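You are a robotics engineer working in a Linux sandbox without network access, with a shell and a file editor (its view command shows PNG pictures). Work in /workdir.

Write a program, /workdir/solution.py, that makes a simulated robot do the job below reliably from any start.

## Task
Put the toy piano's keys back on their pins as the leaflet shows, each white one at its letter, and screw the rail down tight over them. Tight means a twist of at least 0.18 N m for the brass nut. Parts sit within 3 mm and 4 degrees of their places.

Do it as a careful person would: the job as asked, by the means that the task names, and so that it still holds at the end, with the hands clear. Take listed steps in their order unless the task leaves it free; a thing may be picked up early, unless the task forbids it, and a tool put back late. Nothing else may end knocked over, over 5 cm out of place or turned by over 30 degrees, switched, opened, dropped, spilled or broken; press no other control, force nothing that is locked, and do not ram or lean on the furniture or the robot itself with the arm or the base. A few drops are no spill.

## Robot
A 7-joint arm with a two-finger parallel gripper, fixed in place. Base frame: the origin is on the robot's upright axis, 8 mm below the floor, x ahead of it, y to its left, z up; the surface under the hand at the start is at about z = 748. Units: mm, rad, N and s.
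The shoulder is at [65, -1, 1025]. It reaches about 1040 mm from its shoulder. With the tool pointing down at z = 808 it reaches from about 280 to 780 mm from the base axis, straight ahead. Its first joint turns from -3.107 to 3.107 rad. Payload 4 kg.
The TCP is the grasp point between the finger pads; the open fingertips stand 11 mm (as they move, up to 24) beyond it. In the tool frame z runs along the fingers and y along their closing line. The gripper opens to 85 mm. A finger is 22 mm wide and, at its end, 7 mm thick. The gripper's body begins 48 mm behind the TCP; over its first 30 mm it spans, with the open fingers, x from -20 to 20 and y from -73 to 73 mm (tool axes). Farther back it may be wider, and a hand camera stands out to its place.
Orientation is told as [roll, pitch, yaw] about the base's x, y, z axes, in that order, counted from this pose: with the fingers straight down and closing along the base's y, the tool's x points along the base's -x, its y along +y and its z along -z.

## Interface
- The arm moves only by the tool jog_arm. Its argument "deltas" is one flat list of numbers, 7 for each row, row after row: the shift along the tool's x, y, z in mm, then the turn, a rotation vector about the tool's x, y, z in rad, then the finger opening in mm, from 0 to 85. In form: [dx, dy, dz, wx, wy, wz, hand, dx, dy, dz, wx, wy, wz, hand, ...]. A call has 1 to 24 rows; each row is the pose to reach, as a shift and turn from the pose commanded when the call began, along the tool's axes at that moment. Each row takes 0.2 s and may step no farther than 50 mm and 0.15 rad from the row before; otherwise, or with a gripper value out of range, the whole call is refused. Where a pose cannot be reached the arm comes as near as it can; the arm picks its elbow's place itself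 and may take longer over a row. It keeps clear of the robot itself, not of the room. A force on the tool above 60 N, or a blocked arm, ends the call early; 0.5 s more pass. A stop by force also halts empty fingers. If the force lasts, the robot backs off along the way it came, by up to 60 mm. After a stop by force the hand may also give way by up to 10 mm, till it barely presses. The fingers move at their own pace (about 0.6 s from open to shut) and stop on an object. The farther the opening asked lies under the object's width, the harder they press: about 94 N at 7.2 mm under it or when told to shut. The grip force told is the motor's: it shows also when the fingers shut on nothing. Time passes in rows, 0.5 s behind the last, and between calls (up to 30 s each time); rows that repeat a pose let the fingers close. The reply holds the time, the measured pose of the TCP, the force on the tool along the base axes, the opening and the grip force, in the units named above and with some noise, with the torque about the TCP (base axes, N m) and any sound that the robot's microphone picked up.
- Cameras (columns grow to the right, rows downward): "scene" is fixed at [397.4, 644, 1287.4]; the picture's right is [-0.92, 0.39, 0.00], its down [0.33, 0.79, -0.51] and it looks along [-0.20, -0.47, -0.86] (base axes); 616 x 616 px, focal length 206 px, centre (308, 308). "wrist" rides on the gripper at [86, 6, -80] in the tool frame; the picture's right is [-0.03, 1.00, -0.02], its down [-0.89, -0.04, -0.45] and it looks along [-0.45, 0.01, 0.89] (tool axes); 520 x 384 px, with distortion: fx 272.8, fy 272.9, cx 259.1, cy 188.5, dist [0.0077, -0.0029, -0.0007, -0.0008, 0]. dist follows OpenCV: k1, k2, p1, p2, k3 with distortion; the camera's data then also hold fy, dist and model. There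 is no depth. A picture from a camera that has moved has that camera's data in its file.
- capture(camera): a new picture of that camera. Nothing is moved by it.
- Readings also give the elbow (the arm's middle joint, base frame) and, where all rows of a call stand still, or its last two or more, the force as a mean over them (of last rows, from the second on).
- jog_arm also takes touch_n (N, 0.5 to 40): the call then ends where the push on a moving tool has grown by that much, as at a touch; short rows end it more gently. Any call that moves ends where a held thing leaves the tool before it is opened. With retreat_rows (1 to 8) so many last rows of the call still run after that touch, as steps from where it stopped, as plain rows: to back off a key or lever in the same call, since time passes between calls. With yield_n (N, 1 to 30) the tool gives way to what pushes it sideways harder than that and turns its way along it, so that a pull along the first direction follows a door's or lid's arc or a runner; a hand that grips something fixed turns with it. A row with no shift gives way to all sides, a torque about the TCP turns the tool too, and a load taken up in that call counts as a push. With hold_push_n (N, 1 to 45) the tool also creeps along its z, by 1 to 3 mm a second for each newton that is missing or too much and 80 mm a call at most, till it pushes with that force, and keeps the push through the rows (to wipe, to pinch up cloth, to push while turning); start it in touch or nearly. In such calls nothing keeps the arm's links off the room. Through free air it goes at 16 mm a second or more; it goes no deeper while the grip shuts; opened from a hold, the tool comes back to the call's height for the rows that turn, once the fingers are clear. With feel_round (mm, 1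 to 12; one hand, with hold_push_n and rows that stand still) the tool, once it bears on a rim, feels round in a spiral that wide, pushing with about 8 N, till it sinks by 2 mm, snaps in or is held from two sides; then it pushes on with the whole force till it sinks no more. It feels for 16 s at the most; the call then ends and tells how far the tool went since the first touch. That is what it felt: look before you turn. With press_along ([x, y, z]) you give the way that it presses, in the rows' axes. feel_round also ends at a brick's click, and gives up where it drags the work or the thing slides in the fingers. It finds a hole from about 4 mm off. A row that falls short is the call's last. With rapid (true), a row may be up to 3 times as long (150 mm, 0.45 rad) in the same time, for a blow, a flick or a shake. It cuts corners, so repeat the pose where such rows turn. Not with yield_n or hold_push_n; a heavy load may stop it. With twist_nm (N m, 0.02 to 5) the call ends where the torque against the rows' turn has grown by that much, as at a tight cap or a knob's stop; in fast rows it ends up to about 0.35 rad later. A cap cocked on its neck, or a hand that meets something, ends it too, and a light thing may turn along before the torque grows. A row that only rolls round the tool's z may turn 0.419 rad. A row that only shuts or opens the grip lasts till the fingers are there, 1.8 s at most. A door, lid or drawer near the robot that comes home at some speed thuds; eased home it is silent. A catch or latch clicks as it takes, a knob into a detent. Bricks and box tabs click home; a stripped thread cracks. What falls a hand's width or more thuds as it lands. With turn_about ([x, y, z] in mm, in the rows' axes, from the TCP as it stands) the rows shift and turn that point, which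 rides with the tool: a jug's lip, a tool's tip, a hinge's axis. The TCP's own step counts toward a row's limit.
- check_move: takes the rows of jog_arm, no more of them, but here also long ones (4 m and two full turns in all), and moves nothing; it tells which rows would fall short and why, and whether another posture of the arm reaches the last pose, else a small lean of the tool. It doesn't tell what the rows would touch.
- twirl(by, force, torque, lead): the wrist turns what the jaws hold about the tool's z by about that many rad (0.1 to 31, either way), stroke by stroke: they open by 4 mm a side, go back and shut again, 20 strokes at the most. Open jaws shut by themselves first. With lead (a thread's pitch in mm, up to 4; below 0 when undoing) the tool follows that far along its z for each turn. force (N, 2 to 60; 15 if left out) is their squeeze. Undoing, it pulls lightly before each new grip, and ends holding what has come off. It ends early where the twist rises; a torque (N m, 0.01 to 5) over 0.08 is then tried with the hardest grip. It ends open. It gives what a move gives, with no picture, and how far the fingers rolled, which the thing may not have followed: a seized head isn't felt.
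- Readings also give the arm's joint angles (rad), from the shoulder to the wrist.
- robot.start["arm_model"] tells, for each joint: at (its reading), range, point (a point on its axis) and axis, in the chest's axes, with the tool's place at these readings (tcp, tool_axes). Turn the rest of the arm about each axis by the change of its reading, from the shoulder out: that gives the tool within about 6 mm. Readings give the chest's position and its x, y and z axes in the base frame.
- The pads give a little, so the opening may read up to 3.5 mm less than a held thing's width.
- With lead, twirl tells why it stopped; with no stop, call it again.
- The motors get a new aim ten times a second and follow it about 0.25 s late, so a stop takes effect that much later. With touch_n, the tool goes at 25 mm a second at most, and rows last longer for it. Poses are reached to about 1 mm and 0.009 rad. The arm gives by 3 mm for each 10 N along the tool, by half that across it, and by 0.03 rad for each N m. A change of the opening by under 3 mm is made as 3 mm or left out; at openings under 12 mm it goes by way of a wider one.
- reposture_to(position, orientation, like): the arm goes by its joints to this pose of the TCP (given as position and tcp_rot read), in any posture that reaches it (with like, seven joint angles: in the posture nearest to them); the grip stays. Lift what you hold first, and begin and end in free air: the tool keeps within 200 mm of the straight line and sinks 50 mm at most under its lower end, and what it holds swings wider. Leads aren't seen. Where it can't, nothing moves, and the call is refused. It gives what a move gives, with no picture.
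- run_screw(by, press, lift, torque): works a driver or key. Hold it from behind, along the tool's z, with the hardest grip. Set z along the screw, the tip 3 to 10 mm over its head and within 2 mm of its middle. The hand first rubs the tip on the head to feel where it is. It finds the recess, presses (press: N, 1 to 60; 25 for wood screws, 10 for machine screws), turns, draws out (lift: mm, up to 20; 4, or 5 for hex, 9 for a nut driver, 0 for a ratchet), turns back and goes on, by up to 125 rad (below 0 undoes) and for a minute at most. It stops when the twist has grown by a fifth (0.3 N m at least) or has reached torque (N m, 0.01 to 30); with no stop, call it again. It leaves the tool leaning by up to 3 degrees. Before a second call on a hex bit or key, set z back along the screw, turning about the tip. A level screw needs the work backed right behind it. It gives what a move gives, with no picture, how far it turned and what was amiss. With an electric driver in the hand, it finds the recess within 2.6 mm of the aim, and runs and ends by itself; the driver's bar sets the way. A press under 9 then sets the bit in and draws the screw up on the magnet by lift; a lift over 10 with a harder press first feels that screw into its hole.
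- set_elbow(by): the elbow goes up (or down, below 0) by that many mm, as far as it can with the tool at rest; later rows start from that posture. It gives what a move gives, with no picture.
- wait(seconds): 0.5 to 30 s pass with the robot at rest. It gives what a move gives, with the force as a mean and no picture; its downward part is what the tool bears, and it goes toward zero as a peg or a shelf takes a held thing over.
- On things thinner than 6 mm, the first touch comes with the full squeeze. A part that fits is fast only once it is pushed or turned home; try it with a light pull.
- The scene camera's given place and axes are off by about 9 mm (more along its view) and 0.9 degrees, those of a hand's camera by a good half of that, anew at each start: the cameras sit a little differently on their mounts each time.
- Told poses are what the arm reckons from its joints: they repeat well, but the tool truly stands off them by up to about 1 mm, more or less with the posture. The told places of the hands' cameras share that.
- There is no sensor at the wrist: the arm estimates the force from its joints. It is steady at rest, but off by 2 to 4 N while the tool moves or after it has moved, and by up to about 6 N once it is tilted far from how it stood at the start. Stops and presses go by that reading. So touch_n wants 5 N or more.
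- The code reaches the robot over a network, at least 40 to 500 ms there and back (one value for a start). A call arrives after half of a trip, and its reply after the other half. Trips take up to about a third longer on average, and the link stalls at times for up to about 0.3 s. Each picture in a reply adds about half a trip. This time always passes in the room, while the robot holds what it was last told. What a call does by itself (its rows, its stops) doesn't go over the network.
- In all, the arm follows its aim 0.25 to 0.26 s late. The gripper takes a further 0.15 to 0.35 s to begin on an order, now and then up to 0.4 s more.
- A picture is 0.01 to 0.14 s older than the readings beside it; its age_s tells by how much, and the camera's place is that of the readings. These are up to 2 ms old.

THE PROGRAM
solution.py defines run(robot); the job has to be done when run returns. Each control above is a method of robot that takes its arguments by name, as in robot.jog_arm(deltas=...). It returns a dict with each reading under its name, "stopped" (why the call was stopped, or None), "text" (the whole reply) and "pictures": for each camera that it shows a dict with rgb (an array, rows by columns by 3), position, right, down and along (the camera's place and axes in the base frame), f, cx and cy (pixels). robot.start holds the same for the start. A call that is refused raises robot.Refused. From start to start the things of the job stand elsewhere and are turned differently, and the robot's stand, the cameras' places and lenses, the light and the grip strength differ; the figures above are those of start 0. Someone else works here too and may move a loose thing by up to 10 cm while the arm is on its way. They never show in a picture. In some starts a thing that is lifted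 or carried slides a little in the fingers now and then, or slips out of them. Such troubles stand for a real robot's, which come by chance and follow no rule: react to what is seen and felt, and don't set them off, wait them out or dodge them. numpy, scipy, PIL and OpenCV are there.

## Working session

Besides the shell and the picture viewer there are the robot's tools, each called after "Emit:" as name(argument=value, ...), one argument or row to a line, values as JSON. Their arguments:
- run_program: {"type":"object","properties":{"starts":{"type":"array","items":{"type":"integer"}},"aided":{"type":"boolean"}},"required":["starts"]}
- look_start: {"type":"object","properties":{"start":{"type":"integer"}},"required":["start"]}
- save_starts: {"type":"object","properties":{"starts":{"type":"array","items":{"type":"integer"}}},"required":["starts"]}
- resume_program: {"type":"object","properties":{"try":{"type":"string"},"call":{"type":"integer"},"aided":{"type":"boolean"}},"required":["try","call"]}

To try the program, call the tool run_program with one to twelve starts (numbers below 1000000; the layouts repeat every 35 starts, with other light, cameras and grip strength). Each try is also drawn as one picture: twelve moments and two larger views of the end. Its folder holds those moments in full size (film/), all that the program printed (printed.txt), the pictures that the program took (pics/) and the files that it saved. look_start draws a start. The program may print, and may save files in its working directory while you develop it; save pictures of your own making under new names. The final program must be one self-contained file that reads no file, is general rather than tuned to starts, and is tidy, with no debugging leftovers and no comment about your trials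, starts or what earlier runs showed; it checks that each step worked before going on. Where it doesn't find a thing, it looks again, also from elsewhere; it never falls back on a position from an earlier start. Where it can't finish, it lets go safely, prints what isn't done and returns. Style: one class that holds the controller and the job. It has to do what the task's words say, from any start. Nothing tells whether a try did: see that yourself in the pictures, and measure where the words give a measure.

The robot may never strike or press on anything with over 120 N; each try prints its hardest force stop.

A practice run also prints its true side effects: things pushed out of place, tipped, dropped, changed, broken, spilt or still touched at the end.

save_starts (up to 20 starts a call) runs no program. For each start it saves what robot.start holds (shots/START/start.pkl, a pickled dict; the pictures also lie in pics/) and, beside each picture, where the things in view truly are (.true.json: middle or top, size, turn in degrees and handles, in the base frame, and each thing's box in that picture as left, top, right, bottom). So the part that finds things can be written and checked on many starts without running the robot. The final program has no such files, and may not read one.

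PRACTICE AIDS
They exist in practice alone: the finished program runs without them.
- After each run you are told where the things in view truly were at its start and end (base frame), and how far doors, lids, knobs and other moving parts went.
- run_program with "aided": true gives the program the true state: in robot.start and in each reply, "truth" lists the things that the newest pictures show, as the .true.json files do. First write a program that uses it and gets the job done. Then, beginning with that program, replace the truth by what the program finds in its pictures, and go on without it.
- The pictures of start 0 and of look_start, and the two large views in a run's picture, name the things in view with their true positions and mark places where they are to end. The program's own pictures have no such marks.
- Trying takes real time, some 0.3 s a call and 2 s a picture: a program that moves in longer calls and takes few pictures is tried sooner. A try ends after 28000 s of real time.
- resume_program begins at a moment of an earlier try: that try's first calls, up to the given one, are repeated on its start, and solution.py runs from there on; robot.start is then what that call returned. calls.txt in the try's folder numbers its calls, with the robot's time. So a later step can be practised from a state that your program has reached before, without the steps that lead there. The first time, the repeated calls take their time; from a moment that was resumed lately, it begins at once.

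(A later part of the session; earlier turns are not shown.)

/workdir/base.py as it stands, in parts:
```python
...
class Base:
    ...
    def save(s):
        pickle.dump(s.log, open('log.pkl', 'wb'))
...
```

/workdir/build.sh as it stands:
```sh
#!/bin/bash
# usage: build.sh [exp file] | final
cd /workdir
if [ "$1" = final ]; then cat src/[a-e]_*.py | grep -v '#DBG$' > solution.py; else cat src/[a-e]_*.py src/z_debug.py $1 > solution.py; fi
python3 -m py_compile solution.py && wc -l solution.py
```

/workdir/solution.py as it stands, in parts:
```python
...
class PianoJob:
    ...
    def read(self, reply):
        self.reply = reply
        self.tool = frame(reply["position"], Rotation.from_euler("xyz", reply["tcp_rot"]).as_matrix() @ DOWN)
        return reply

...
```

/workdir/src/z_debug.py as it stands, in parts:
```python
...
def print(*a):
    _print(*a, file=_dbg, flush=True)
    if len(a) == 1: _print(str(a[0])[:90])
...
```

View /workdir/tmp/tw2.png

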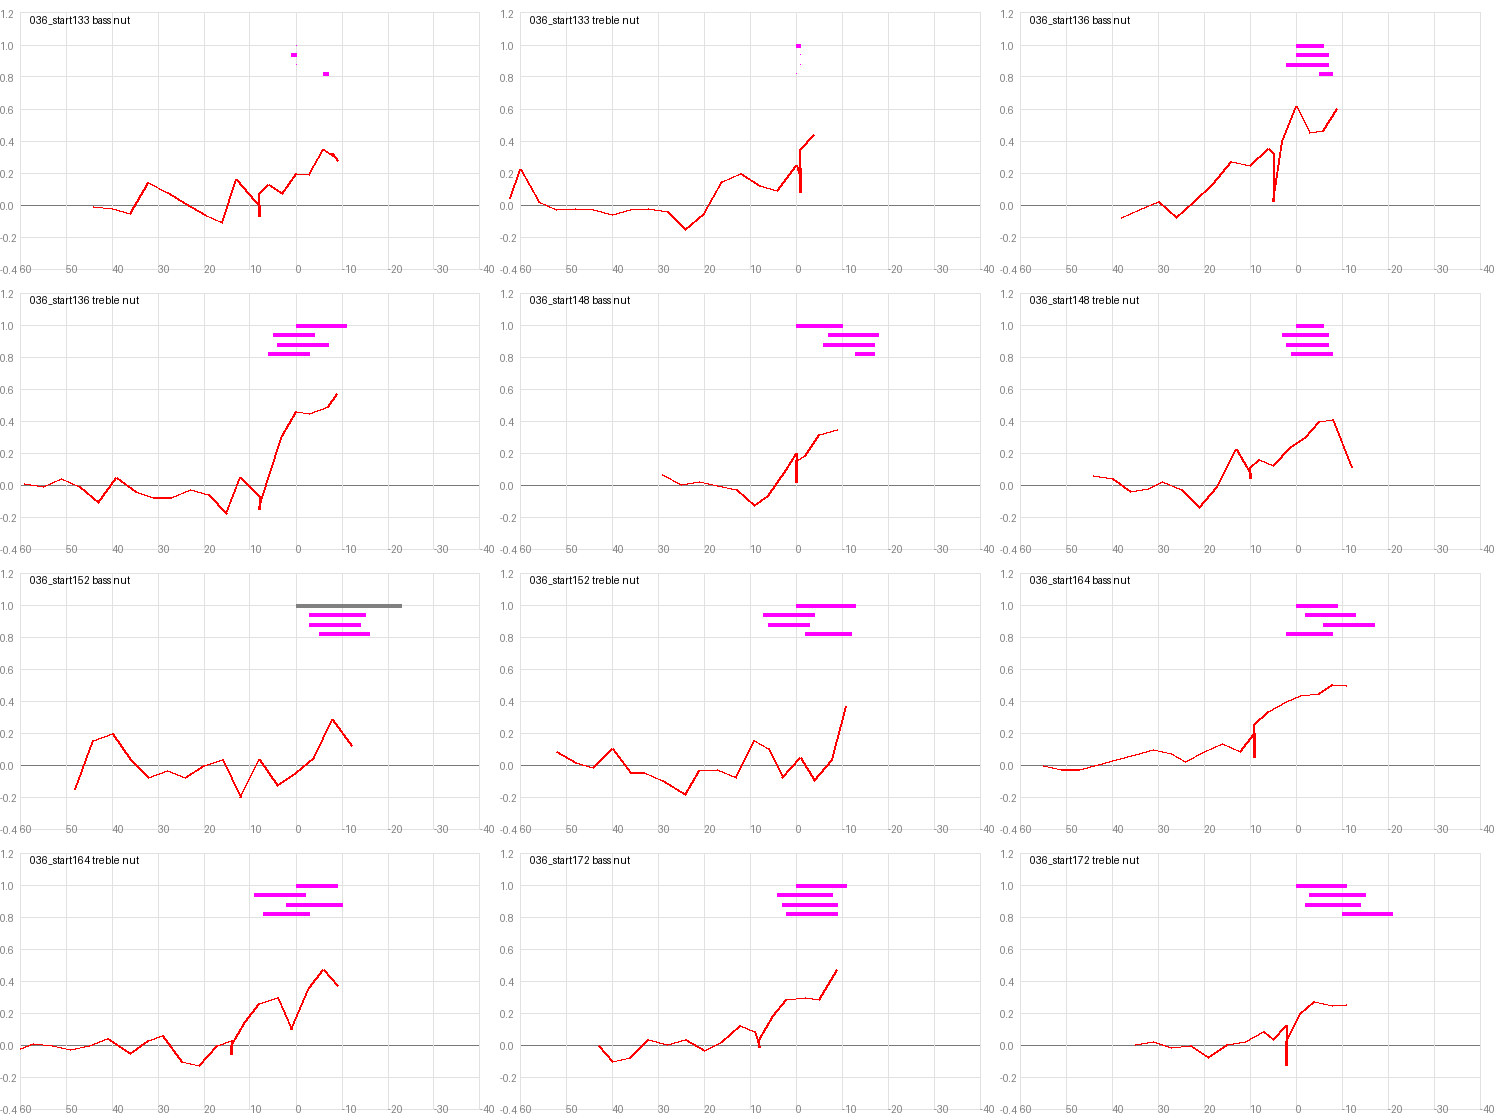

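```bash
cd /workdir && ./build.sh final && cp solution.py tmp/final_v3.py && diff tmp/final_v2.py solution.py; grep -n "DBG\|truth\|open(\|pickle" solution.py; grep -n "print(" solution.py; python3 -m pyflakes solution.py 2>&1 | head; ls -d runs/*_start{177,178,179,180,182,184,185,186,189,191,196,202} shots/{177,178,179,180,182,184,185,186,189,191,196,202} 2>/dev/null
```

```text
1672 solution.py
835,836c835,836
< # The twist (N m) that a nut has to reach, the one that it gets if the grip allows, and its thread's pitch.
< TIGHT, FIRM, THREAD = 0.22, 0.34, 1.0
---
> # The twist (N m) that a nut has to reach, the turn that it gets on top of that, and its thread's pitch.
> TIGHT, NIP, THREAD = 0.22, 0.22, 1.0
1628a1629,1641
>     def nip(self, by):
>         """Turns a nut a little with the hardest grip, holding the piano down by it.  Returns the twist reached."""
>         opening, twists = self.opening, []
>         self.grip(0.0)
>         self.move(raised(self.aim, -3))
>         for _ in range(3):
>             self.move(self.aim @ frame(turn=by / 3 * Z))
>             twists.append(self.reply["wrist_torque"][2])
>         self.grip(opening)
>         slack = self.reply["wrist_torque"][2]
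>         self.move(raised(self.aim, 3))
>         return max(twists) - slack
> 
1639,1641c1652,1655
<             self.twirl(-12, FIRM)
<         # The firm turn is kept short, as it may take the whole piano along.
<         tight = self.twirl(90, TIGHT) and (self.twirl(0.25, FIRM) or self.twirl(0.15, TIGHT))
---
>             self.nip(-3 * NIP)
>             self.twirl(-12, 1.5 * TIGHT)
>         # The twist is read only roughly, so the nut gets a nip more and has to show it a second time.
>         tight = self.twirl(90, TIGHT) and (self.nip(NIP) > TIGHT or self.twirl(0.5, TIGHT))
885:            print(f"Stopped: {trouble}. Not done: {', '.join(seat.name for seat in self.todo)}.")
909:                print(f"{seat.name}: {setback}")
python3.13: No module named pyflakes
```

Emit:
run_program(
  starts=[177,178,179,180,182,184],
)

```text
start 177: the program ran to its end; ended at 917 s after 423 calls; force stops 0; side effects: none; picture: runs/037_start177/film.png
truly, at the start (base frame, mm): white piano key middle [524.0, 440.0, 762.0], turned 128.0 degrees; black piano key middle [165.0, 558.0, 767.0], turned -35.0 degrees; white piano key middle [566.0, 396.0, 762.0], turned 134.0 degrees; black piano key middle [134.0, 589.0, 767.0], turned 144.0 degrees; white piano key middle [252.0, 709.0, 762.0], turned 142.0 degrees; white piano key middle [153.0, 769.0, 762.0], turned -34.0 degrees; black piano key middle [81.0, 633.0, 767.0], turned -38.0 degrees; white piano key middle [609.0, 360.0, 762.0], turned 148.0 degrees; black piano key middle [439.0, 344.0, 767.0], turned -6.0 degrees; white piano key middle [664.0, 333.0, 762.0], turned 153.0 degrees; black piano key middle [491.0, 292.0, 767.0], turned -19.0 degrees; white piano key middle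 [283.0, 615.0, 762.0], turned 143.0 degrees; white piano key middle [202.0, 729.0, 762.0], turned 132.0 degrees; stop rail middle [263.0, 417.0, 762.0], turned -56.0 degrees; brass nut middle [583.0, 147.0, 751.0], turned 134.0 degrees; brass nut middle [659.0, 226.0, 751.0], turned -173.0 degrees
truly, at the end (base frame, mm): white piano key middle [315.0, 564.0, 779.0], turned -41.0 degrees; black piano key middle [386.0, 531.0, 784.0], turned -42.0 degrees; white piano key middle [332.0, 549.0, 779.0], turned -41.0 degrees; black piano key middle [405.0, 514.0, 784.0], turned -41.0 degrees; white piano key middle [349.0, 535.0, 779.0], turned -41.0 degrees; white piano key middle [366.0, 520.0, 779.0], turned -41.0 degrees; black piano key middle [425.0, 498.0, 784.0], turned -41.0 degrees; white piano key middle [383.0, 505.0, 779.0], turned -41.0 degrees; black piano key middle [335.0, 575.0, 784.0], turned -41.0 degrees; white piano key middle [400.0, 491.0, 779.0], turned -41.0 degrees; black piano key middle [356.0, 556.0, 784.0], turned -41.0 degrees; white piano key middle [417.0, 476.0, 779.0], turned -41.0 degrees; white piano key middle [434.0, 461.0, 779.0], turned -41.0 degrees; stop rail middle [413.0, 558.0, 797.0], turned -41.0 degrees; brass nut middle [490.0, 491.0, 813.0], turned -146.0 degrees; toy piano case middle [385.0, 525.0, 786.0], turned -41.0 degrees

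start 178: the program ran to its end; ended at 966 s after 433 calls; force stops 0; side effects: none; picture: runs/037_start178/film.png
truly, at the start (base frame, mm): white piano key middle [298.0, 672.0, 751.0], turned -35.0 degrees; black piano key middle [248.0, 466.0, 756.0], turned -35.0 degrees; white piano key middle [357.0, 585.0, 751.0], turned -52.0 degrees; black piano key middle [234.0, 498.0, 756.0], turned -35.0 degrees; white piano key middle [586.0, 290.0, 751.0], turned 126.0 degrees; white piano key middle [672.0, 211.0, 751.0], turned -73.0 degrees; black piano key middle [183.0, 533.0, 756.0], turned -56.0 degrees; white piano key middle [386.0, 534.0, 751.0], turned -59.0 degrees; black piano key middle [478.0, 197.0, 756.0], turned -71.0 degrees; white piano key middle [630.0, 261.0, 751.0], turned 126.0 degrees; black piano key middle [491.0, 134.0, 756.0], turned -100.0 degrees; white piano key middle [740.0, 190.0, 751.0], turned -74.0 degrees; white piano key middle [340.0, 632.0, 751.0], turned 138.0 degrees; stop rail middle [344.0, 295.0, 751.0], turned 138.0 degrees; brass nut middle [505.0, 53.0, 749.0], turned 9.0 degrees; brass nut middle [739.0, 99.0, 740.0], turned 107.0 degrees
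truly, at the end (base frame, mm): white piano key middle [391.0, 445.0, 768.0], turned -52.0 degrees; black piano key middle [490.0, 357.0, 774.0], turned -52.0 degrees; white piano key middle [405.0, 428.0, 768.0], turned -51.0 degrees; black piano key middle [474.0, 378.0, 774.0], turned -53.0 degrees; white piano key middle [420.0, 410.0, 768.0], turned -51.0 degrees; white piano key middle [434.0, 392.0, 768.0], turned -52.0 degrees; black piano key middle [414.0, 452.0, 774.0], turned -51.0 degrees; white piano key middle [448.0, 373.0, 768.0], turned -52.0 degrees; black piano key middle [431.0, 430.0, 774.0], turned -51.0 degrees; white piano key middle [463.0, 355.0, 768.0], turned -52.0 degrees; black piano key middle [457.0, 399.0, 774.0], turned -51.0 degrees; white piano key middle [477.0, 337.0, 768.0], turned -52.0 degrees; white piano key middle [492.0, 318.0, 768.0], turned -52.0 degrees; stop rail middle [490.0, 420.0, 787.0], turned 128.0 degrees; brass nut middle [555.0, 337.0, 804.0], turned -141.0 degrees; brass nut middle [423.0, 503.0, 804.0], turned -9.0 degrees
rail: it doesn't go on

start 179: the program ran to its end; ended at 913 s after 425 calls; force stops 0; side effects: none; picture: runs/037_start179/film.png
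truly, at the start (base frame, mm): white piano key middle [499.0, 320.0, 749.0], turned 123.0 degrees; black piano key middle [173.0, 473.0, 754.0], turned 153.0 degrees; white piano key middle [558.0, 245.0, 749.0], turned -13.0 degrees; black piano key middle [77.0, 524.0, 754.0], turned 104.0 degrees; white piano key middle [257.0, 577.0, 749.0], turned -53.0 degrees; white piano key middle [470.0, 338.0, 749.0], turned -52.0 degrees; black piano key middle [43.0, 569.0, 754.0], turned 130.0 degrees; white piano key middle [222.0, 607.0, 749.0], turned -46.0 degrees; black piano key middle [386.0, 236.0, 754.0], turned -87.0 degrees; white piano key middle [686.0, 237.0, 746.0], turned -177.0 degrees; black piano key middle [416.0, 169.0, 754.0], turned 74.0 degrees; white piano key middle [121.0, 690.0, 749.0], turned -45.0 degrees; white piano key middle [203.0, 643.0, 749.0], turned -42.0 degrees; stop rail middle [238.0, 317.0, 749.0], turned 126.0 degrees; brass nut middle [394.0, 98.0, 748.0], turned 92.0 degrees; brass nut middle [549.0, 84.0, 739.0], turned 74.0 degrees
truly, at the end (base frame, mm): white piano key middle [273.0, 481.0, 767.0], turned -46.0 degrees; black piano key middle [343.0, 441.0, 772.0], turned -46.0 degrees; white piano key middle [290.0, 464.0, 767.0], turned -46.0 degrees; black piano key middle [380.0, 403.0, 772.0], turned -46.0 degrees; white piano key middle [306.0, 447.0, 767.0], turned -46.0 degrees; white piano key middle [321.0, 431.0, 767.0], turned -46.0 degrees; black piano key middle [361.0, 422.0, 772.0], turned -46.0 degrees; white piano key middle [338.0, 414.0, 767.0], turned -46.0 degrees; black piano key middle [314.0, 470.0, 772.0], turned -46.0 degrees; white piano key middle [353.0, 397.0, 767.0], turned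 -46.0 degrees; black piano key middle [296.0, 490.0, 772.0], turned -47.0 degrees; white piano key middle [370.0, 381.0, 767.0], turned -46.0 degrees; white piano key middle [386.0, 365.0, 767.0], turned -46.0 degrees; stop rail middle [373.0, 465.0, 785.0], turned 134.0 degrees; brass nut middle [446.0, 389.0, 801.0], turned 53.0 degrees; brass nut middle [300.0, 540.0, 801.0], turned 42.0 degrees

start 180: the program ran to its end; ended at 862 s after 400 calls; force stops 0; side effects: none; picture: runs/037_start180/film.png
truly, at the start (base frame, mm): white piano key middle [569.0, 268.0, 748.0], turned 127.0 degrees; black piano key middle [165.0, 415.0, 753.0], turned 125.0 degrees; white piano key middle [307.0, 504.0, 748.0], turned 135.0 degrees; black piano key middle [126.0, 453.0, 753.0], turned -74.0 degrees; white piano key middle [168.0, 625.0, 748.0], turned 95.0 degrees; white piano key middle [640.0, 161.0, 748.0], turned -35.0 degrees; black piano key middle [94.0, 532.0, 753.0], turned 178.0 degrees; white piano key middle [260.0, 534.0, 748.0], turned 152.0 degrees; black piano key middle [422.0, 151.0, 753.0], turned -44.0 degrees; white piano key middle [600.0, 207.0, 748.0], turned -36.0 degrees; black piano key middle [460.0, 111.0, 753.0], turned 159.0 degrees; white piano key middle [539.0, 299.0, 748.0], turned 142.0 degrees; white piano key middle [223.0, 588.0, 748.0], turned -54.0 degrees; stop rail middle [283.0, 232.0, 748.0], turned 144.0 degrees; brass nut middle [702.0, 149.0, 737.0], turned 76.0 degrees; brass nut middle [416.0, 70.0, 746.0], turned 163.0 degrees
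truly, at the end (base frame, mm): white piano key middle [317.0, 416.0, 765.0], turned -44.0 degrees; black piano key middle [405.0, 361.0, 770.0], turned -45.0 degrees; white piano key middle [333.0, 400.0, 765.0], turned -45.0 degrees; black piano key middle [424.0, 343.0, 770.0], turned -45.0 degrees; white piano key middle [350.0, 385.0, 765.0], turned -45.0 degrees; white piano key middle [366.0, 370.0, 765.0], turned -44.0 degrees; black piano key middle [386.0, 379.0, 770.0], turned -45.0 degrees; white piano key middle [382.0, 354.0, 765.0], turned -44.0 degrees; black piano key middle [358.0, 407.0, 770.0], turned -44.0 degrees; white piano key middle [398.0, 337.0, 765.0], turned -45.0 degrees; black piano key middle [339.0, 425.0, 770.0], turned -45.0 degrees; white piano key middle [415.0, 322.0, 765.0], turned -44.0 degrees; white piano key middle [430.0, 306.0, 765.0], turned -44.0 degrees; stop rail middle [415.0, 404.0, 783.0], turned 136.0 degrees; brass nut middle [342.0, 475.0, 799.0], turned -101.0 degrees; brass nut middle [488.0, 332.0, 799.0], turned -26.0 degrees

start 182: the program ran to its end; ended at 1036 s after 406 calls; force stops 0; side effects: none; picture: runs/037_start182/film.png
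truly, at the start (base frame, mm): white piano key middle [275.0, 596.0, 753.0], turned 122.0 degrees; black piano key middle [204.0, 434.0, 759.0], turned 158.0 degrees; white piano key middle [594.0, 240.0, 753.0], turned 139.0 degrees; black piano key middle [165.0, 503.0, 759.0], turned -4.0 degrees; white piano key middle [637.0, 153.0, 753.0], turned 131.0 degrees; white piano key middle [220.0, 625.0, 753.0], turned -45.0 degrees; black piano key middle [117.0, 506.0, 759.0], turned -7.0 degrees; white piano key middle [568.0, 269.0, 753.0], turned -39.0 degrees; black piano key middle [421.0, 204.0, 759.0], turned 132.0 degrees; white piano key middle [215.0, 683.0, 753.0], turned -45.0 degrees; black piano key middle [467.0, 186.0, 759.0], turned -52.0 degrees; white piano key middle [541.0, 331.0, 753.0], turned 147.0 degrees; white piano key middle [307.0, 554.0, 753.0], turned 133.0 degrees; stop rail middle [294.0, 318.0, 753.0], turned -50.0 degrees; brass nut middle [547.0, 72.0, 752.0], turned -27.0 degrees; brass nut middle [505.0, 33.0, 752.0], turned 7.0 degrees
truly, at the end (base frame, mm): white piano key middle [334.0, 457.0, 771.0], turned -46.0 degrees; black piano key middle [421.0, 398.0, 776.0], turned -47.0 degrees; white piano key middle [349.0, 440.0, 771.0], turned -47.0 degrees; black piano key middle [374.0, 446.0, 776.0], turned -45.0 degrees; white piano key middle [365.0, 424.0, 771.0], turned -46.0 degrees; white piano key middle [380.0, 407.0, 771.0], turned -47.0 degrees; black piano key middle [356.0, 466.0, 776.0], turned -47.0 degrees; white piano key middle [397.0, 391.0, 771.0], turned -47.0 degrees; black piano key middle [402.0, 416.0, 776.0], turned -47.0 degrees; white piano key middle [412.0, 374.0, 771.0], turned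 -46.0 degrees; black piano key middle [438.0, 378.0, 776.0], turned -46.0 degrees; white piano key middle [428.0, 358.0, 771.0], turned -46.0 degrees; white piano key middle [444.0, 341.0, 771.0], turned -47.0 degrees; stop rail middle [433.0, 441.0, 789.0], turned -46.0 degrees; brass nut middle [504.0, 365.0, 805.0], turned -120.0 degrees; brass nut middle [360.0, 516.0, 805.0], turned -80.0 degrees

start 184: the program ran to its end; ended at 992 s after 419 calls; force stops 0; side effects: none; picture: runs/037_start184/film.png
truly, at the start (base frame, mm): white piano key middle [553.0, 355.0, 759.0], turned -51.0 degrees; black piano key middle [236.0, 490.0, 764.0], turned -31.0 degrees; white piano key middle [598.0, 297.0, 759.0], turned 125.0 degrees; black piano key middle [204.0, 524.0, 764.0], turned -32.0 degrees; white piano key middle [328.0, 584.0, 759.0], turned -48.0 degrees; white piano key middle [249.0, 648.0, 759.0], turned 148.0 degrees; black piano key middle [129.0, 580.0, 764.0], turned -157.0 degrees; white piano key middle [302.0, 631.0, 759.0], turned 134.0 degrees; black piano key middle [442.0, 253.0, 764.0], turned -40.0 degrees; white piano key middle [732.0, 242.0, 750.0], turned -41.0 degrees; black piano key middle [513.0, 189.0, 764.0], turned 91.0 degrees; white piano key middle [654.0, 285.0, 759.0], turned -55.0 degrees; white piano key middle [215.0, 707.0, 759.0], turned -41.0 degrees; stop rail middle [320.0, 316.0, 759.0], turned 150.0 degrees; brass nut middle [517.0, 84.0, 757.0], turned -114.0 degrees; brass nut middle [345.0, 237.0, 757.0], turned -74.0 degrees
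truly, at the end (base frame, mm): white piano key middle [353.0, 504.0, 776.0], turned -51.0 degrees; black piano key middle [376.0, 511.0, 782.0], turned -50.0 degrees; white piano key middle [368.0, 487.0, 776.0], turned -51.0 degrees; black piano key middle [394.0, 490.0, 782.0], turned -51.0 degrees; white piano key middle [382.0, 469.0, 776.0], turned -51.0 degrees; white piano key middle [397.0, 451.0, 776.0], turned -51.0 degrees; black piano key middle [419.0, 459.0, 782.0], turned -51.0 degrees; white piano key middle [411.0, 434.0, 776.0], turned -50.0 degrees; black piano key middle [452.0, 419.0, 782.0], turned -51.0 degrees; white piano key middle [426.0, 416.0, 776.0], turned -50.0 degrees; black piano key middle [436.0, 439.0, 782.0], turned -51.0 degrees; white piano key middle [441.0, 399.0, 776.0], turned -51.0 degrees; white piano key middle [455.0, 381.0, 776.0], turned -51.0 degrees; stop rail middle [450.0, 481.0, 795.0], turned 130.0 degrees; brass nut middle [384.0, 561.0, 811.0], turned 94.0 degrees; brass nut middle [517.0, 400.0, 811.0], turned 96.0 degrees
key C: it slipped out of the fingers
```

View /workdir/runs/037_start177/film.png

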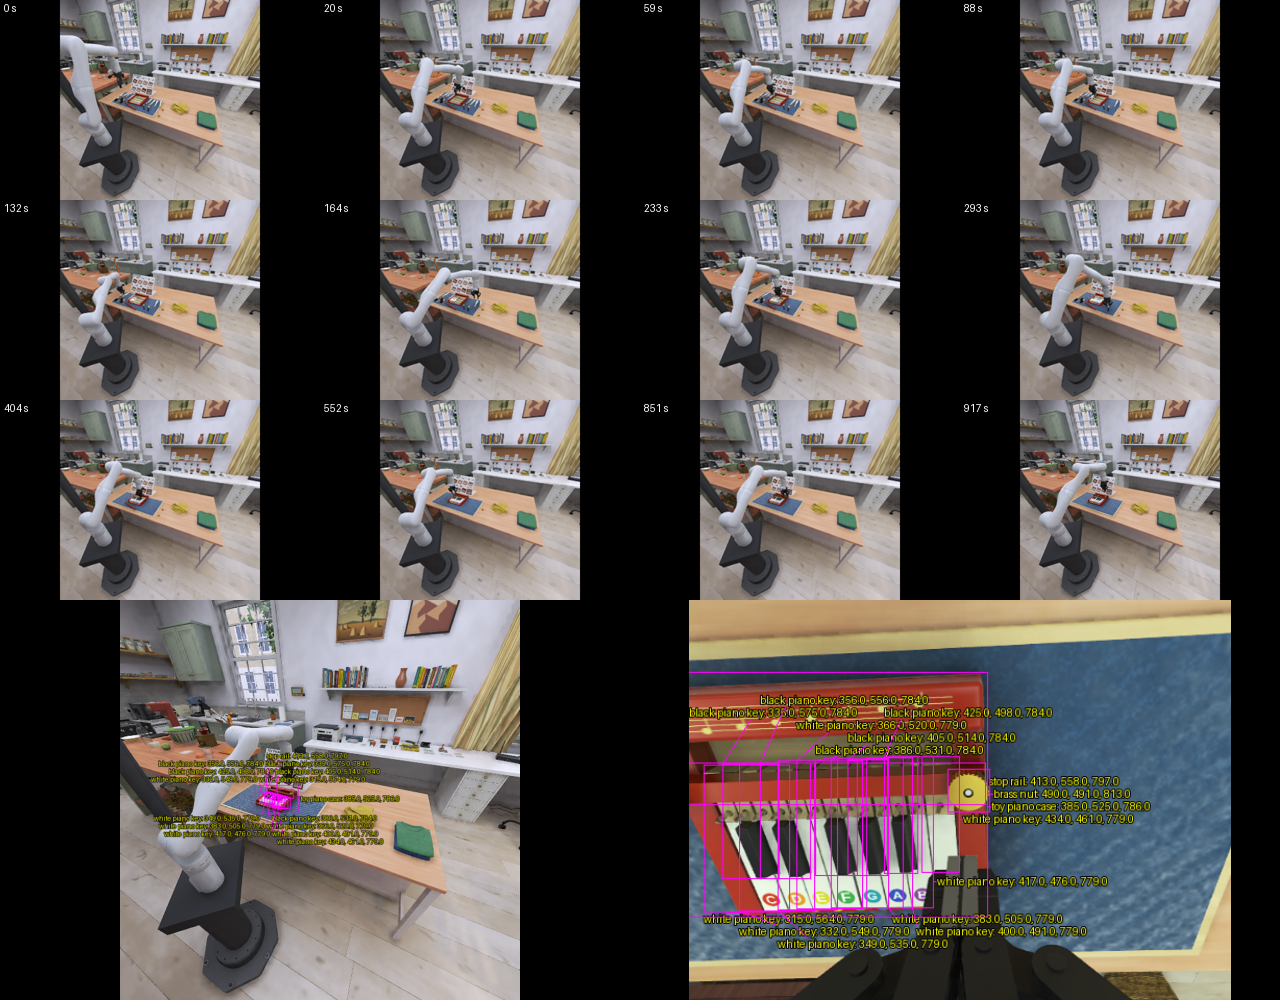

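```bash
cd /workdir; python3 - <<'E'
import glob
from PIL import Image, ImageDraw
ps=sorted(glob.glob('runs/037_start177/pics/*_wrist.png'))[-12:]
W=Image.new('RGB',(390*4,288*3))
for i,p in enumerate(ps):
    im=Image.open(p).convert('RGB').resize((390,288)); ImageDraw.Draw(im).text((5,5),p[-13:],fill=(255,0,255))
    W.paste(im,(390*(i%4),288*(i//4)))
W.save('tmp/last177.png')
E
```

```text
(no output)
```

View /workdir/tmp/last177.png

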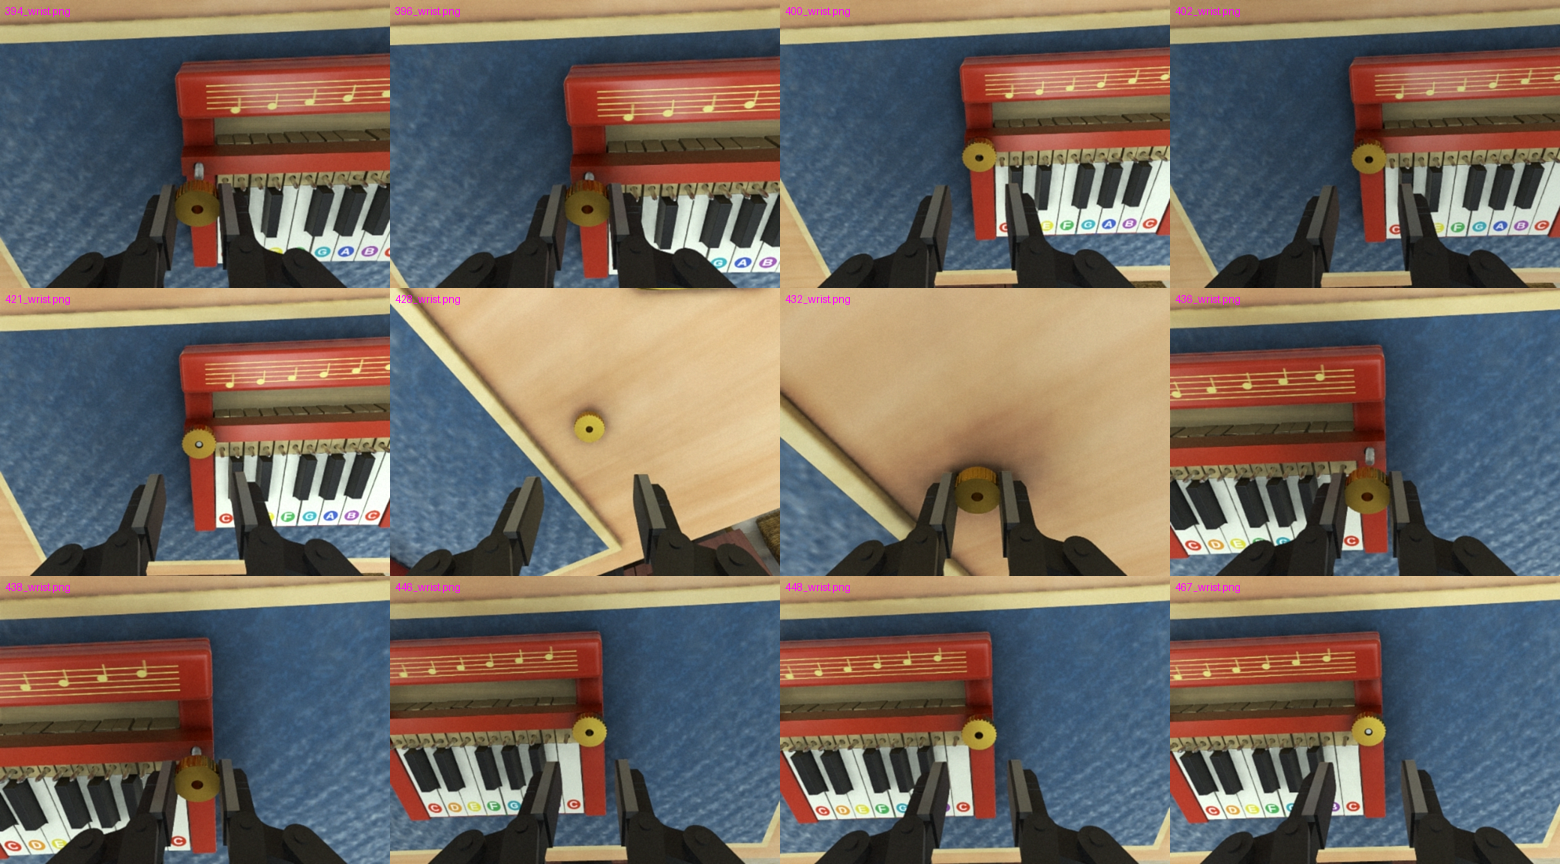

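Emit:
run_program(
  starts=[185,186,189,191,196,202],
)

```text
start 185: the program ran to its end; ended at 1125 s after 414 calls; force stops 0; side effects: none; picture: runs/038_start185/film.png
truly, at the start (base frame, mm): white piano key middle [696.0, 241.0, 766.0], turned 139.0 degrees; black piano key middle [300.0, 416.0, 771.0], turned -71.0 degrees; white piano key middle [360.0, 573.0, 766.0], turned 137.0 degrees; black piano key middle [240.0, 487.0, 771.0], turned -77.0 degrees; white piano key middle [781.0, 179.0, 766.0], turned -119.0 degrees; white piano key middle [663.0, 317.0, 766.0], turned -51.0 degrees; black piano key middle [224.0, 512.0, 771.0], turned -78.0 degrees; white piano key middle [289.0, 629.0, 766.0], turned 156.0 degrees; black piano key middle [535.0, 211.0, 771.0], turned 89.0 degrees; white piano key middle [669.0, 267.0, 766.0], turned 141.0 degrees; black piano key middle [580.0, 136.0, 771.0], turned 131.0 degrees; white piano key middle [334.0, 597.0, 766.0], turned -43.0 degrees; white piano key middle [402.0, 514.0, 766.0], turned -35.0 degrees; stop rail middle [381.0, 291.0, 766.0], turned 133.0 degrees; brass nut middle [781.0, 303.0, 764.0], turned -141.0 degrees; brass nut middle [698.0, 123.0, 764.0], turned 163.0 degrees
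truly, at the end (base frame, mm): white piano key middle [432.0, 441.0, 783.0], turned -45.0 degrees; black piano key middle [454.0, 450.0, 788.0], turned -45.0 degrees; white piano key middle [448.0, 425.0, 783.0], turned -45.0 degrees; black piano key middle [520.0, 384.0, 788.0], turned -45.0 degrees; white piano key middle [464.0, 409.0, 783.0], turned -45.0 degrees; white piano key middle [480.0, 393.0, 783.0], turned -45.0 degrees; black piano key middle [538.0, 366.0, 788.0], turned -46.0 degrees; white piano key middle [496.0, 377.0, 783.0], turned -45.0 degrees; black piano key middle [473.0, 431.0, 788.0], turned -46.0 degrees; white piano key middle [513.0, 360.0, 783.0], turned -45.0 degrees; black piano key middle [501.0, 402.0, 788.0], turned -46.0 degrees; white piano key middle [529.0, 345.0, 783.0], turned -45.0 degrees; white piano key middle [544.0, 328.0, 783.0], turned -45.0 degrees; stop rail middle [531.0, 427.0, 802.0], turned 135.0 degrees; brass nut middle [604.0, 354.0, 818.0], turned -13.0 degrees; brass nut middle [456.0, 500.0, 818.0], turned 174.0 degrees

start 186: the program ran to its end; ended at 1037 s after 414 calls; force stops 0; side effects: none; picture: runs/038_start186/film.png
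truly, at the start (base frame, mm): white piano key middle [175.0, 600.0, 762.0], turned -59.0 degrees; black piano key middle [91.0, 483.0, 768.0], turned -4.0 degrees; white piano key middle [407.0, 401.0, 762.0], turned -37.0 degrees; black piano key middle [34.0, 499.0, 768.0], turned 132.0 degrees; white piano key middle [36.0, 743.0, 760.0], turned 2.0 degrees; white piano key middle [533.0, 317.0, 762.0], turned 118.0 degrees; black piano key middle [9.0, 570.0, 768.0], turned 142.0 degrees; white piano key middle [155.0, 652.0, 762.0], turned 129.0 degrees; black piano key middle [345.0, 269.0, 768.0], turned -43.0 degrees; white piano key middle [560.0, 254.0, 762.0], turned -99.0 degrees; black piano key middle [382.0, 213.0, 768.0], turned -2.0 degrees; white piano key middle [465.0, 371.0, 762.0], turned 150.0 degrees; white piano key middle [97.0, 674.0, 762.0], turned -30.0 degrees; stop rail middle [159.0, 358.0, 762.0], turned 146.0 degrees; brass nut middle [242.0, 243.0, 761.0], turned 126.0 degrees; brass nut middle [282.0, 211.0, 761.0], turned 155.0 degrees
truly, at the end (base frame, mm): white piano key middle [210.0, 509.0, 780.0], turned -43.0 degrees; black piano key middle [231.0, 519.0, 785.0], turned -43.0 degrees; white piano key middle [227.0, 494.0, 780.0], turned -42.0 degrees; black piano key middle [299.0, 458.0, 785.0], turned -43.0 degrees; white piano key middle [243.0, 479.0, 780.0], turned -42.0 degrees; white piano key middle [260.0, 464.0, 780.0], turned -43.0 degrees; black piano key middle [281.0, 475.0, 785.0], turned -43.0 degrees; white piano key middle [276.0, 449.0, 780.0], turned -42.0 degrees; black piano key middle [318.0, 441.0, 785.0], turned -42.0 degrees; white piano key middle [293.0, 434.0, 780.0], turned -43.0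 degrees; black piano key middle [251.0, 501.0, 785.0], turned -42.0 degrees; white piano key middle [310.0, 420.0, 780.0], turned -43.0 degrees; white piano key middle [325.0, 404.0, 780.0], turned -42.0 degrees; stop rail middle [307.0, 501.0, 797.0], turned 138.0 degrees; brass nut middle [383.0, 432.0, 813.0], turned -15.0 degrees; toy piano case middle [279.0, 469.0, 787.0], turned -42.0 degrees

start 189: the program ran to its end; ended at 1035 s after 381 calls; force stops 0; side effects: none; picture: runs/038_start189/film.png
truly, at the start (base frame, mm): white piano key middle [578.0, -133.0, 757.0], turned -106.0 degrees; black piano key middle [410.0, 194.0, 763.0], turned 110.0 degrees; white piano key middle [567.0, 294.0, 757.0], turned -95.0 degrees; black piano key middle [390.0, 247.0, 763.0], turned -52.0 degrees; white piano key middle [584.0, 192.0, 757.0], turned -90.0 degrees; white piano key middle [569.0, 347.0, 757.0], turned 74.0 degrees; black piano key middle [409.0, 297.0, 763.0], turned -71.0 degrees; white piano key middle [552.0, -243.0, 757.0], turned -87.0 degrees; black piano key middle [424.0, -128.0, 763.0], turned -147.0 degrees; white piano key middle [527.0, -348.0, 754.0], turned -141.0 degrees; black piano key middle [416.0, -219.0, 763.0], turned 94.0 degrees; white piano key middle [584.0, -203.0, 757.0], turned 105.0 degrees; white piano key middle [564.0, 236.0, 757.0], turned 82.0 degrees; stop rail middle [373.0, 41.0, 757.0], turned 99.0 degrees; brass nut middle [631.0, -340.0, 747.0], turned -110.0 degrees; brass nut middle [413.0, -369.0, 747.0], turned 85.0 degrees
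truly, at the end (base frame, mm): white piano key middle [515.0, 112.0, 775.0], turned -89.0 degrees; black piano key middle [539.0, -17.0, 780.0], turned -89.0 degrees; white piano key middle [515.0, 89.0, 775.0], turned -89.0 degrees; black piano key middle [537.0, 76.0, 780.0], turned -89.0 degrees; white piano key middle [515.0, 67.0, 775.0], turned -89.0 degrees; white piano key middle [515.0, 44.0, 775.0], turned -90.0 degrees; black piano key middle [537.0, 104.0, 780.0], turned -90.0 degrees; white piano key middle [516.0, 20.0, 775.0], turned -89.0 degrees; black piano key middle [538.0, 10.0, 780.0], turned -90.0 degrees; white piano key middle [516.0, -2.0, 775.0], turned -89.0 degrees; black piano key middle [538.0, 35.0, 780.0], turned -90.0 degrees; white piano key middle [516.0, -25.0, 775.0], turned -90.0 degrees; white piano key middle [516.0, -48.0, 775.0], turned -89.0 degrees; stop rail middle [577.0, 33.0, 793.0], turned 91.0 degrees; brass nut middle [577.0, -72.0, 810.0], turned -103.0 degrees; brass nut middle [575.0, 137.0, 810.0], turned 48.0 degrees

start 191: the program ran to its end; ended at 965 s after 434 calls; force stops 0; side effects: none; picture: runs/038_start191/film.png
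truly, at the start (base frame, mm): white piano key middle [700.0, 171.0, 756.0], turned 131.0 degrees; black piano key middle [272.0, 403.0, 761.0], turned -37.0 degrees; white piano key middle [285.0, 601.0, 756.0], turned -51.0 degrees; black piano key middle [250.0, 438.0, 761.0], turned -46.0 degrees; white piano key middle [660.0, 222.0, 756.0], turned 132.0 degrees; white piano key middle [360.0, 553.0, 756.0], turned -47.0 degrees; black piano key middle [222.0, 465.0, 761.0], turned -48.0 degrees; white piano key middle [316.0, 575.0, 756.0], turned 124.0 degrees; black piano key middle [502.0, 174.0, 761.0], turned -64.0 degrees; white piano key middle [772.0, 123.0, 754.0], turned -159.0 degrees; black piano key middle [529.0, 93.0, 761.0], turned 143.0 degrees; white piano key middle [409.0, 495.0, 756.0], turned -46.0 degrees; white piano key middle [608.0, 255.0, 756.0], turned 133.0 degrees; stop rail middle [358.0, 263.0, 756.0], turned -55.0 degrees; brass nut middle [568.0, 23.0, 754.0], turned -165.0 degrees; brass nut middle [487.0, 8.0, 748.0], turned 139.0 degrees
truly, at the end (base frame, mm): white piano key middle [411.0, 399.0, 773.0], turned -49.0 degrees; black piano key middle [434.0, 408.0, 779.0], turned -49.0 degrees; white piano key middle [427.0, 382.0, 773.0], turned -49.0 degrees; black piano key middle [496.0, 335.0, 779.0], turned -50.0 degrees; white piano key middle [442.0, 364.0, 773.0], turned -49.0 degrees; white piano key middle [457.0, 347.0, 773.0], turned -49.0 degrees; black piano key middle [452.0, 387.0, 779.0], turned -49.0 degrees; white piano key middle [472.0, 329.0, 773.0], turned -49.0 degrees; black piano key middle [479.0, 355.0, 779.0], turned -49.0 degrees; white piano key middle [487.0, 312.0, 773.0], turned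 -49.0 degrees; black piano key middle [515.0, 315.0, 779.0], turned -49.0 degrees; white piano key middle [502.0, 294.0, 773.0], turned -49.0 degrees; white piano key middle [518.0, 277.0, 773.0], turned -48.0 degrees; stop rail middle [510.0, 379.0, 792.0], turned -49.0 degrees; brass nut middle [441.0, 458.0, 808.0], turned 151.0 degrees; brass nut middle [580.0, 299.0, 808.0], turned 42.0 degrees

start 196: the program ran to its end; ended at 815 s after 381 calls; force stops 0; side effects: none; picture: runs/038_start196/film.png
truly, at the start (base frame, mm): white piano key middle [564.0, 238.0, 763.0], turned -55.0 degrees; black piano key middle [226.0, 380.0, 768.0], turned 136.0 degrees; white piano key middle [354.0, 466.0, 763.0], turned 115.0 degrees; black piano key middle [202.0, 395.0, 768.0], turned 140.0 degrees; white piano key middle [243.0, 590.0, 763.0], turned 128.0 degrees; white piano key middle [654.0, 153.0, 763.0], turned 126.0 degrees; black piano key middle [164.0, 452.0, 768.0], turned -41.0 degrees; white piano key middle [596.0, 187.0, 763.0], turned 106.0 degrees; black piano key middle [447.0, 105.0, 768.0], turned 128.0 degrees; white piano key middle [738.0, 135.0, 763.0], turned -52.0 degrees; black piano key middle [511.0, 56.0, 768.0], turned -76.0 degrees; white piano key middle [327.0, 516.0, 763.0], turned -48.0 degrees; white piano key middle [290.0, 531.0, 763.0], turned 134.0 degrees; stop rail middle [311.0, 193.0, 763.0], turned -57.0 degrees; brass nut middle [642.0, -10.0, 752.0], turned 119.0 degrees; brass nut middle [387.0, 86.0, 761.0], turned -153.0 degrees
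truly, at the end (base frame, mm): white piano key middle [373.0, 373.0, 780.0], turned -49.0 degrees; black piano key middle [473.0, 291.0, 785.0], turned -50.0 degrees; white piano key middle [388.0, 356.0, 780.0], turned -50.0 degrees; black piano key middle [456.0, 310.0, 785.0], turned -50.0 degrees; white piano key middle [403.0, 339.0, 780.0], turned -50.0 degrees; white piano key middle [417.0, 322.0, 780.0], turned -50.0 degrees; black piano key middle [396.0, 380.0, 785.0], turned -50.0 degrees; white piano key middle [432.0, 305.0, 780.0], turned -49.0 degrees; black piano key middle [413.0, 360.0, 785.0], turned -50.0 degrees; white piano key middle [447.0, 287.0, 780.0], turned -49.0 degrees; black piano key middle [439.0, 330.0, 785.0], turned -50.0 degrees; white piano key middle [461.0, 271.0, 780.0], turned -49.0 degrees; white piano key middle [475.0, 254.0, 780.0], turned -49.0 degrees; stop rail middle [470.0, 351.0, 798.0], turned -49.0 degrees; brass nut middle [536.0, 274.0, 814.0], turned 32.0 degrees; brass nut middle [403.0, 429.0, 814.0], turned 108.0 degrees
key E: the fingers didn't get round it

start 202: the program ran to its end; ended at 1044 s after 479 calls; force stops 0; side effects: none; picture: runs/038_start202/film.png
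truly, at the start (base frame, mm): white piano key middle [574.0, 394.0, 762.0], turned 135.0 degrees; black piano key middle [214.0, 541.0, 767.0], turned -60.0 degrees; white piano key middle [226.0, 728.0, 762.0], turned -41.0 degrees; black piano key middle [128.0, 573.0, 767.0], turned -69.0 degrees; white piano key middle [534.0, 408.0, 762.0], turned -39.0 degrees; white piano key middle [215.0, 776.0, 762.0], turned 134.0 degrees; black piano key middle [110.0, 619.0, 767.0], turned 139.0 degrees; white piano key middle [275.0, 683.0, 762.0], turned 126.0 degrees; black piano key middle [422.0, 310.0, 767.0], turned 152.0 degrees; white piano key middle [699.0, 280.0, 753.0], turned -60.0 degrees; black piano key middle [456.0, 252.0, 767.0], turned -2.0 degrees; white piano key middle [601.0, 348.0, 762.0], turned 124.0 degrees; white piano key middle [285.0, 641.0, 762.0], turned 130.0 degrees; stop rail middle [301.0, 397.0, 762.0], turned 142.0 degrees; brass nut middle [563.0, 241.0, 760.0], turned 147.0 degrees; brass nut middle [426.0, 200.0, 760.0], turned -168.0 degrees
truly, at the end (base frame, mm): white piano key middle [326.0, 557.0, 779.0], turned -44.0 degrees; black piano key middle [367.0, 547.0, 784.0], turned -44.0 degrees; white piano key middle [342.0, 542.0, 779.0], turned -45.0 degrees; black piano key middle [412.0, 501.0, 784.0], turned -45.0 degrees; white piano key middle [358.0, 526.0, 779.0], turned -45.0 degrees; white piano key middle [374.0, 510.0, 779.0], turned -45.0 degrees; black piano key middle [395.0, 520.0, 784.0], turned -45.0 degrees; white piano key middle [390.0, 494.0, 779.0], turned -45.0 degrees; black piano key middle [432.0, 483.0, 784.0], turned -44.0 degrees; white piano key middle [406.0, 478.0, 779.0],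 turned -45.0 degrees; black piano key middle [347.0, 566.0, 784.0], turned -45.0 degrees; white piano key middle [422.0, 462.0, 779.0], turned -45.0 degrees; white piano key middle [438.0, 445.0, 779.0], turned -44.0 degrees; stop rail middle [424.0, 544.0, 797.0], turned 136.0 degrees; brass nut middle [350.0, 616.0, 813.0], turned -55.0 degrees; brass nut middle [497.0, 472.0, 813.0], turned -7.0 degrees
key F: it has to be taken another way
key A: it has shifted under the fingers
rail: it slipped out of the fingers
```

```bash
cd /workdir; cmp solution.py tmp/final_v3.py && echo "solution = final_v3"; python3 - <<'E'
import glob
from PIL import Image, ImageDraw
ds=sorted(glob.glob('runs/037_start*')+glob.glob('runs/038_start*'))
W=Image.new('RGB',(390*4,288*3))
for i,d in enumerate(ds):
    p=sorted(glob.glob(d+'/pics/*_wrist.png'))[-1]
    im=Image.open(p).convert('RGB').resize((390,288),Image.LANCZOS); ImageDraw.Draw(im).text((5,5),d[5:],fill=(255,0,255))
    W.paste(im,(390*(i%4),288*(i//4)))
    L=[l.split() for l in open(d+'/calls.txt') if l[0].isdigit()]
    out=[]
    for a,b in zip(L,L[1:]):
        if b[3]=='twirl': out.append('%d'%(float(b[1])-float(a[1])))
        elif a[3]=='twirl': out.append('|')
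    print(d[5:],' '.join(out), open(d+'/printed.txt').read().split('\n'))
W.save('tmp/ends12b.png')
E
```

```text
solution = final_v3
037_start177 61 72 48 | 63 72 48 | ['']
037_start178 63 73 54 | 62 60 68 | ["rail: it doesn't go on", '']
037_start179 63 59 38 | 64 74 22 | ['']
037_start180 63 73 34 | 63 59 47 | ['']
037_start182 64 60 66 | 63 73 51 | ['']
037_start184 63 60 42 | 63 62 42 | ['key C: it slipped out of the fingers', '']
038_start185 64 72 75 | 63 72 68 | ['']
038_start186 62 60 66 | 63 59 65 | ['']
038_start189 64 61 66 | 64 61 64 | ['']
038_start191 63 75 53 | 64 73 52 | ['']
038_start196 63 72 25 | 64 72 23 | ["key E: the fingers didn't get round it", '']
038_start202 62 73 65 | 62 71 64 | ['key F: it has to be taken another way', 'key A: it has shifted under the fingers', 'rail: it slipped out of the fingers', '']
```

View /workdir/tmp/ends12b.png

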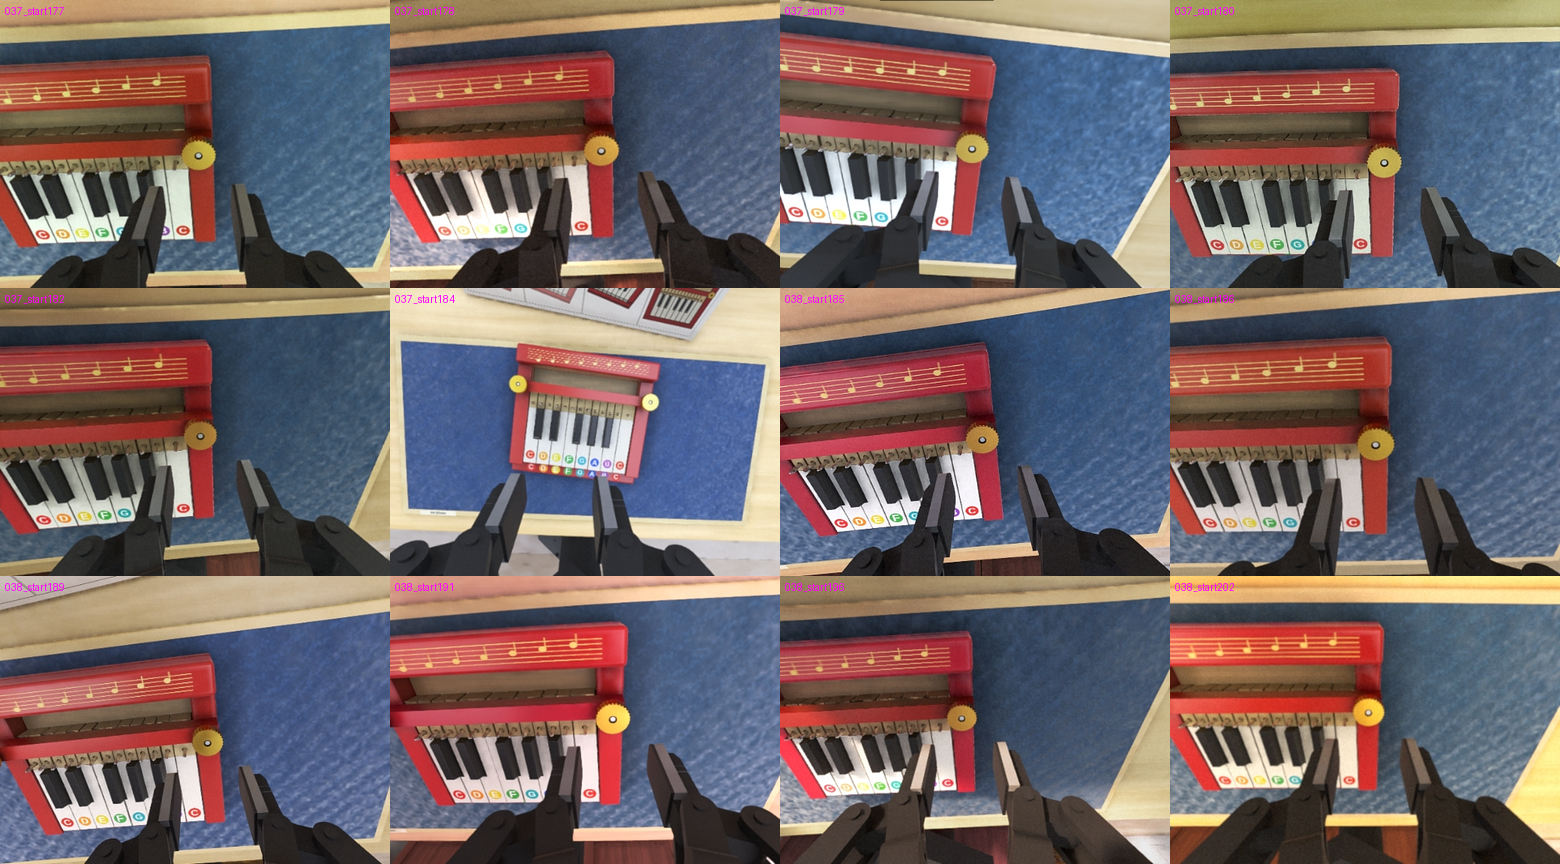

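```bash
cd /workdir && python3 - <<'E'
import glob
from PIL import Image, ImageDraw
a=sorted(glob.glob('runs/038_start186/pics/*_wrist.png')); b=sorted(glob.glob('runs/037_start184/pics/*_wrist.png'))
ps=a[-9:-6]+b[-3:]
W=Image.new('RGB',(520*3,384*2))
for i,p in enumerate(ps):
    im=Image.open(p).convert('RGB'); ImageDraw.Draw(im).text((5,5),p[9:],fill=(255,0,255))
    W.paste(im,(520*(i%3),384*(i//3)))
W.save('tmp/last186.png')
E
cmp solution.py runs/038_start202/solution.py && echo "solution.py is the file that was tried"
```

```text
solution.py is the file that was tried
```

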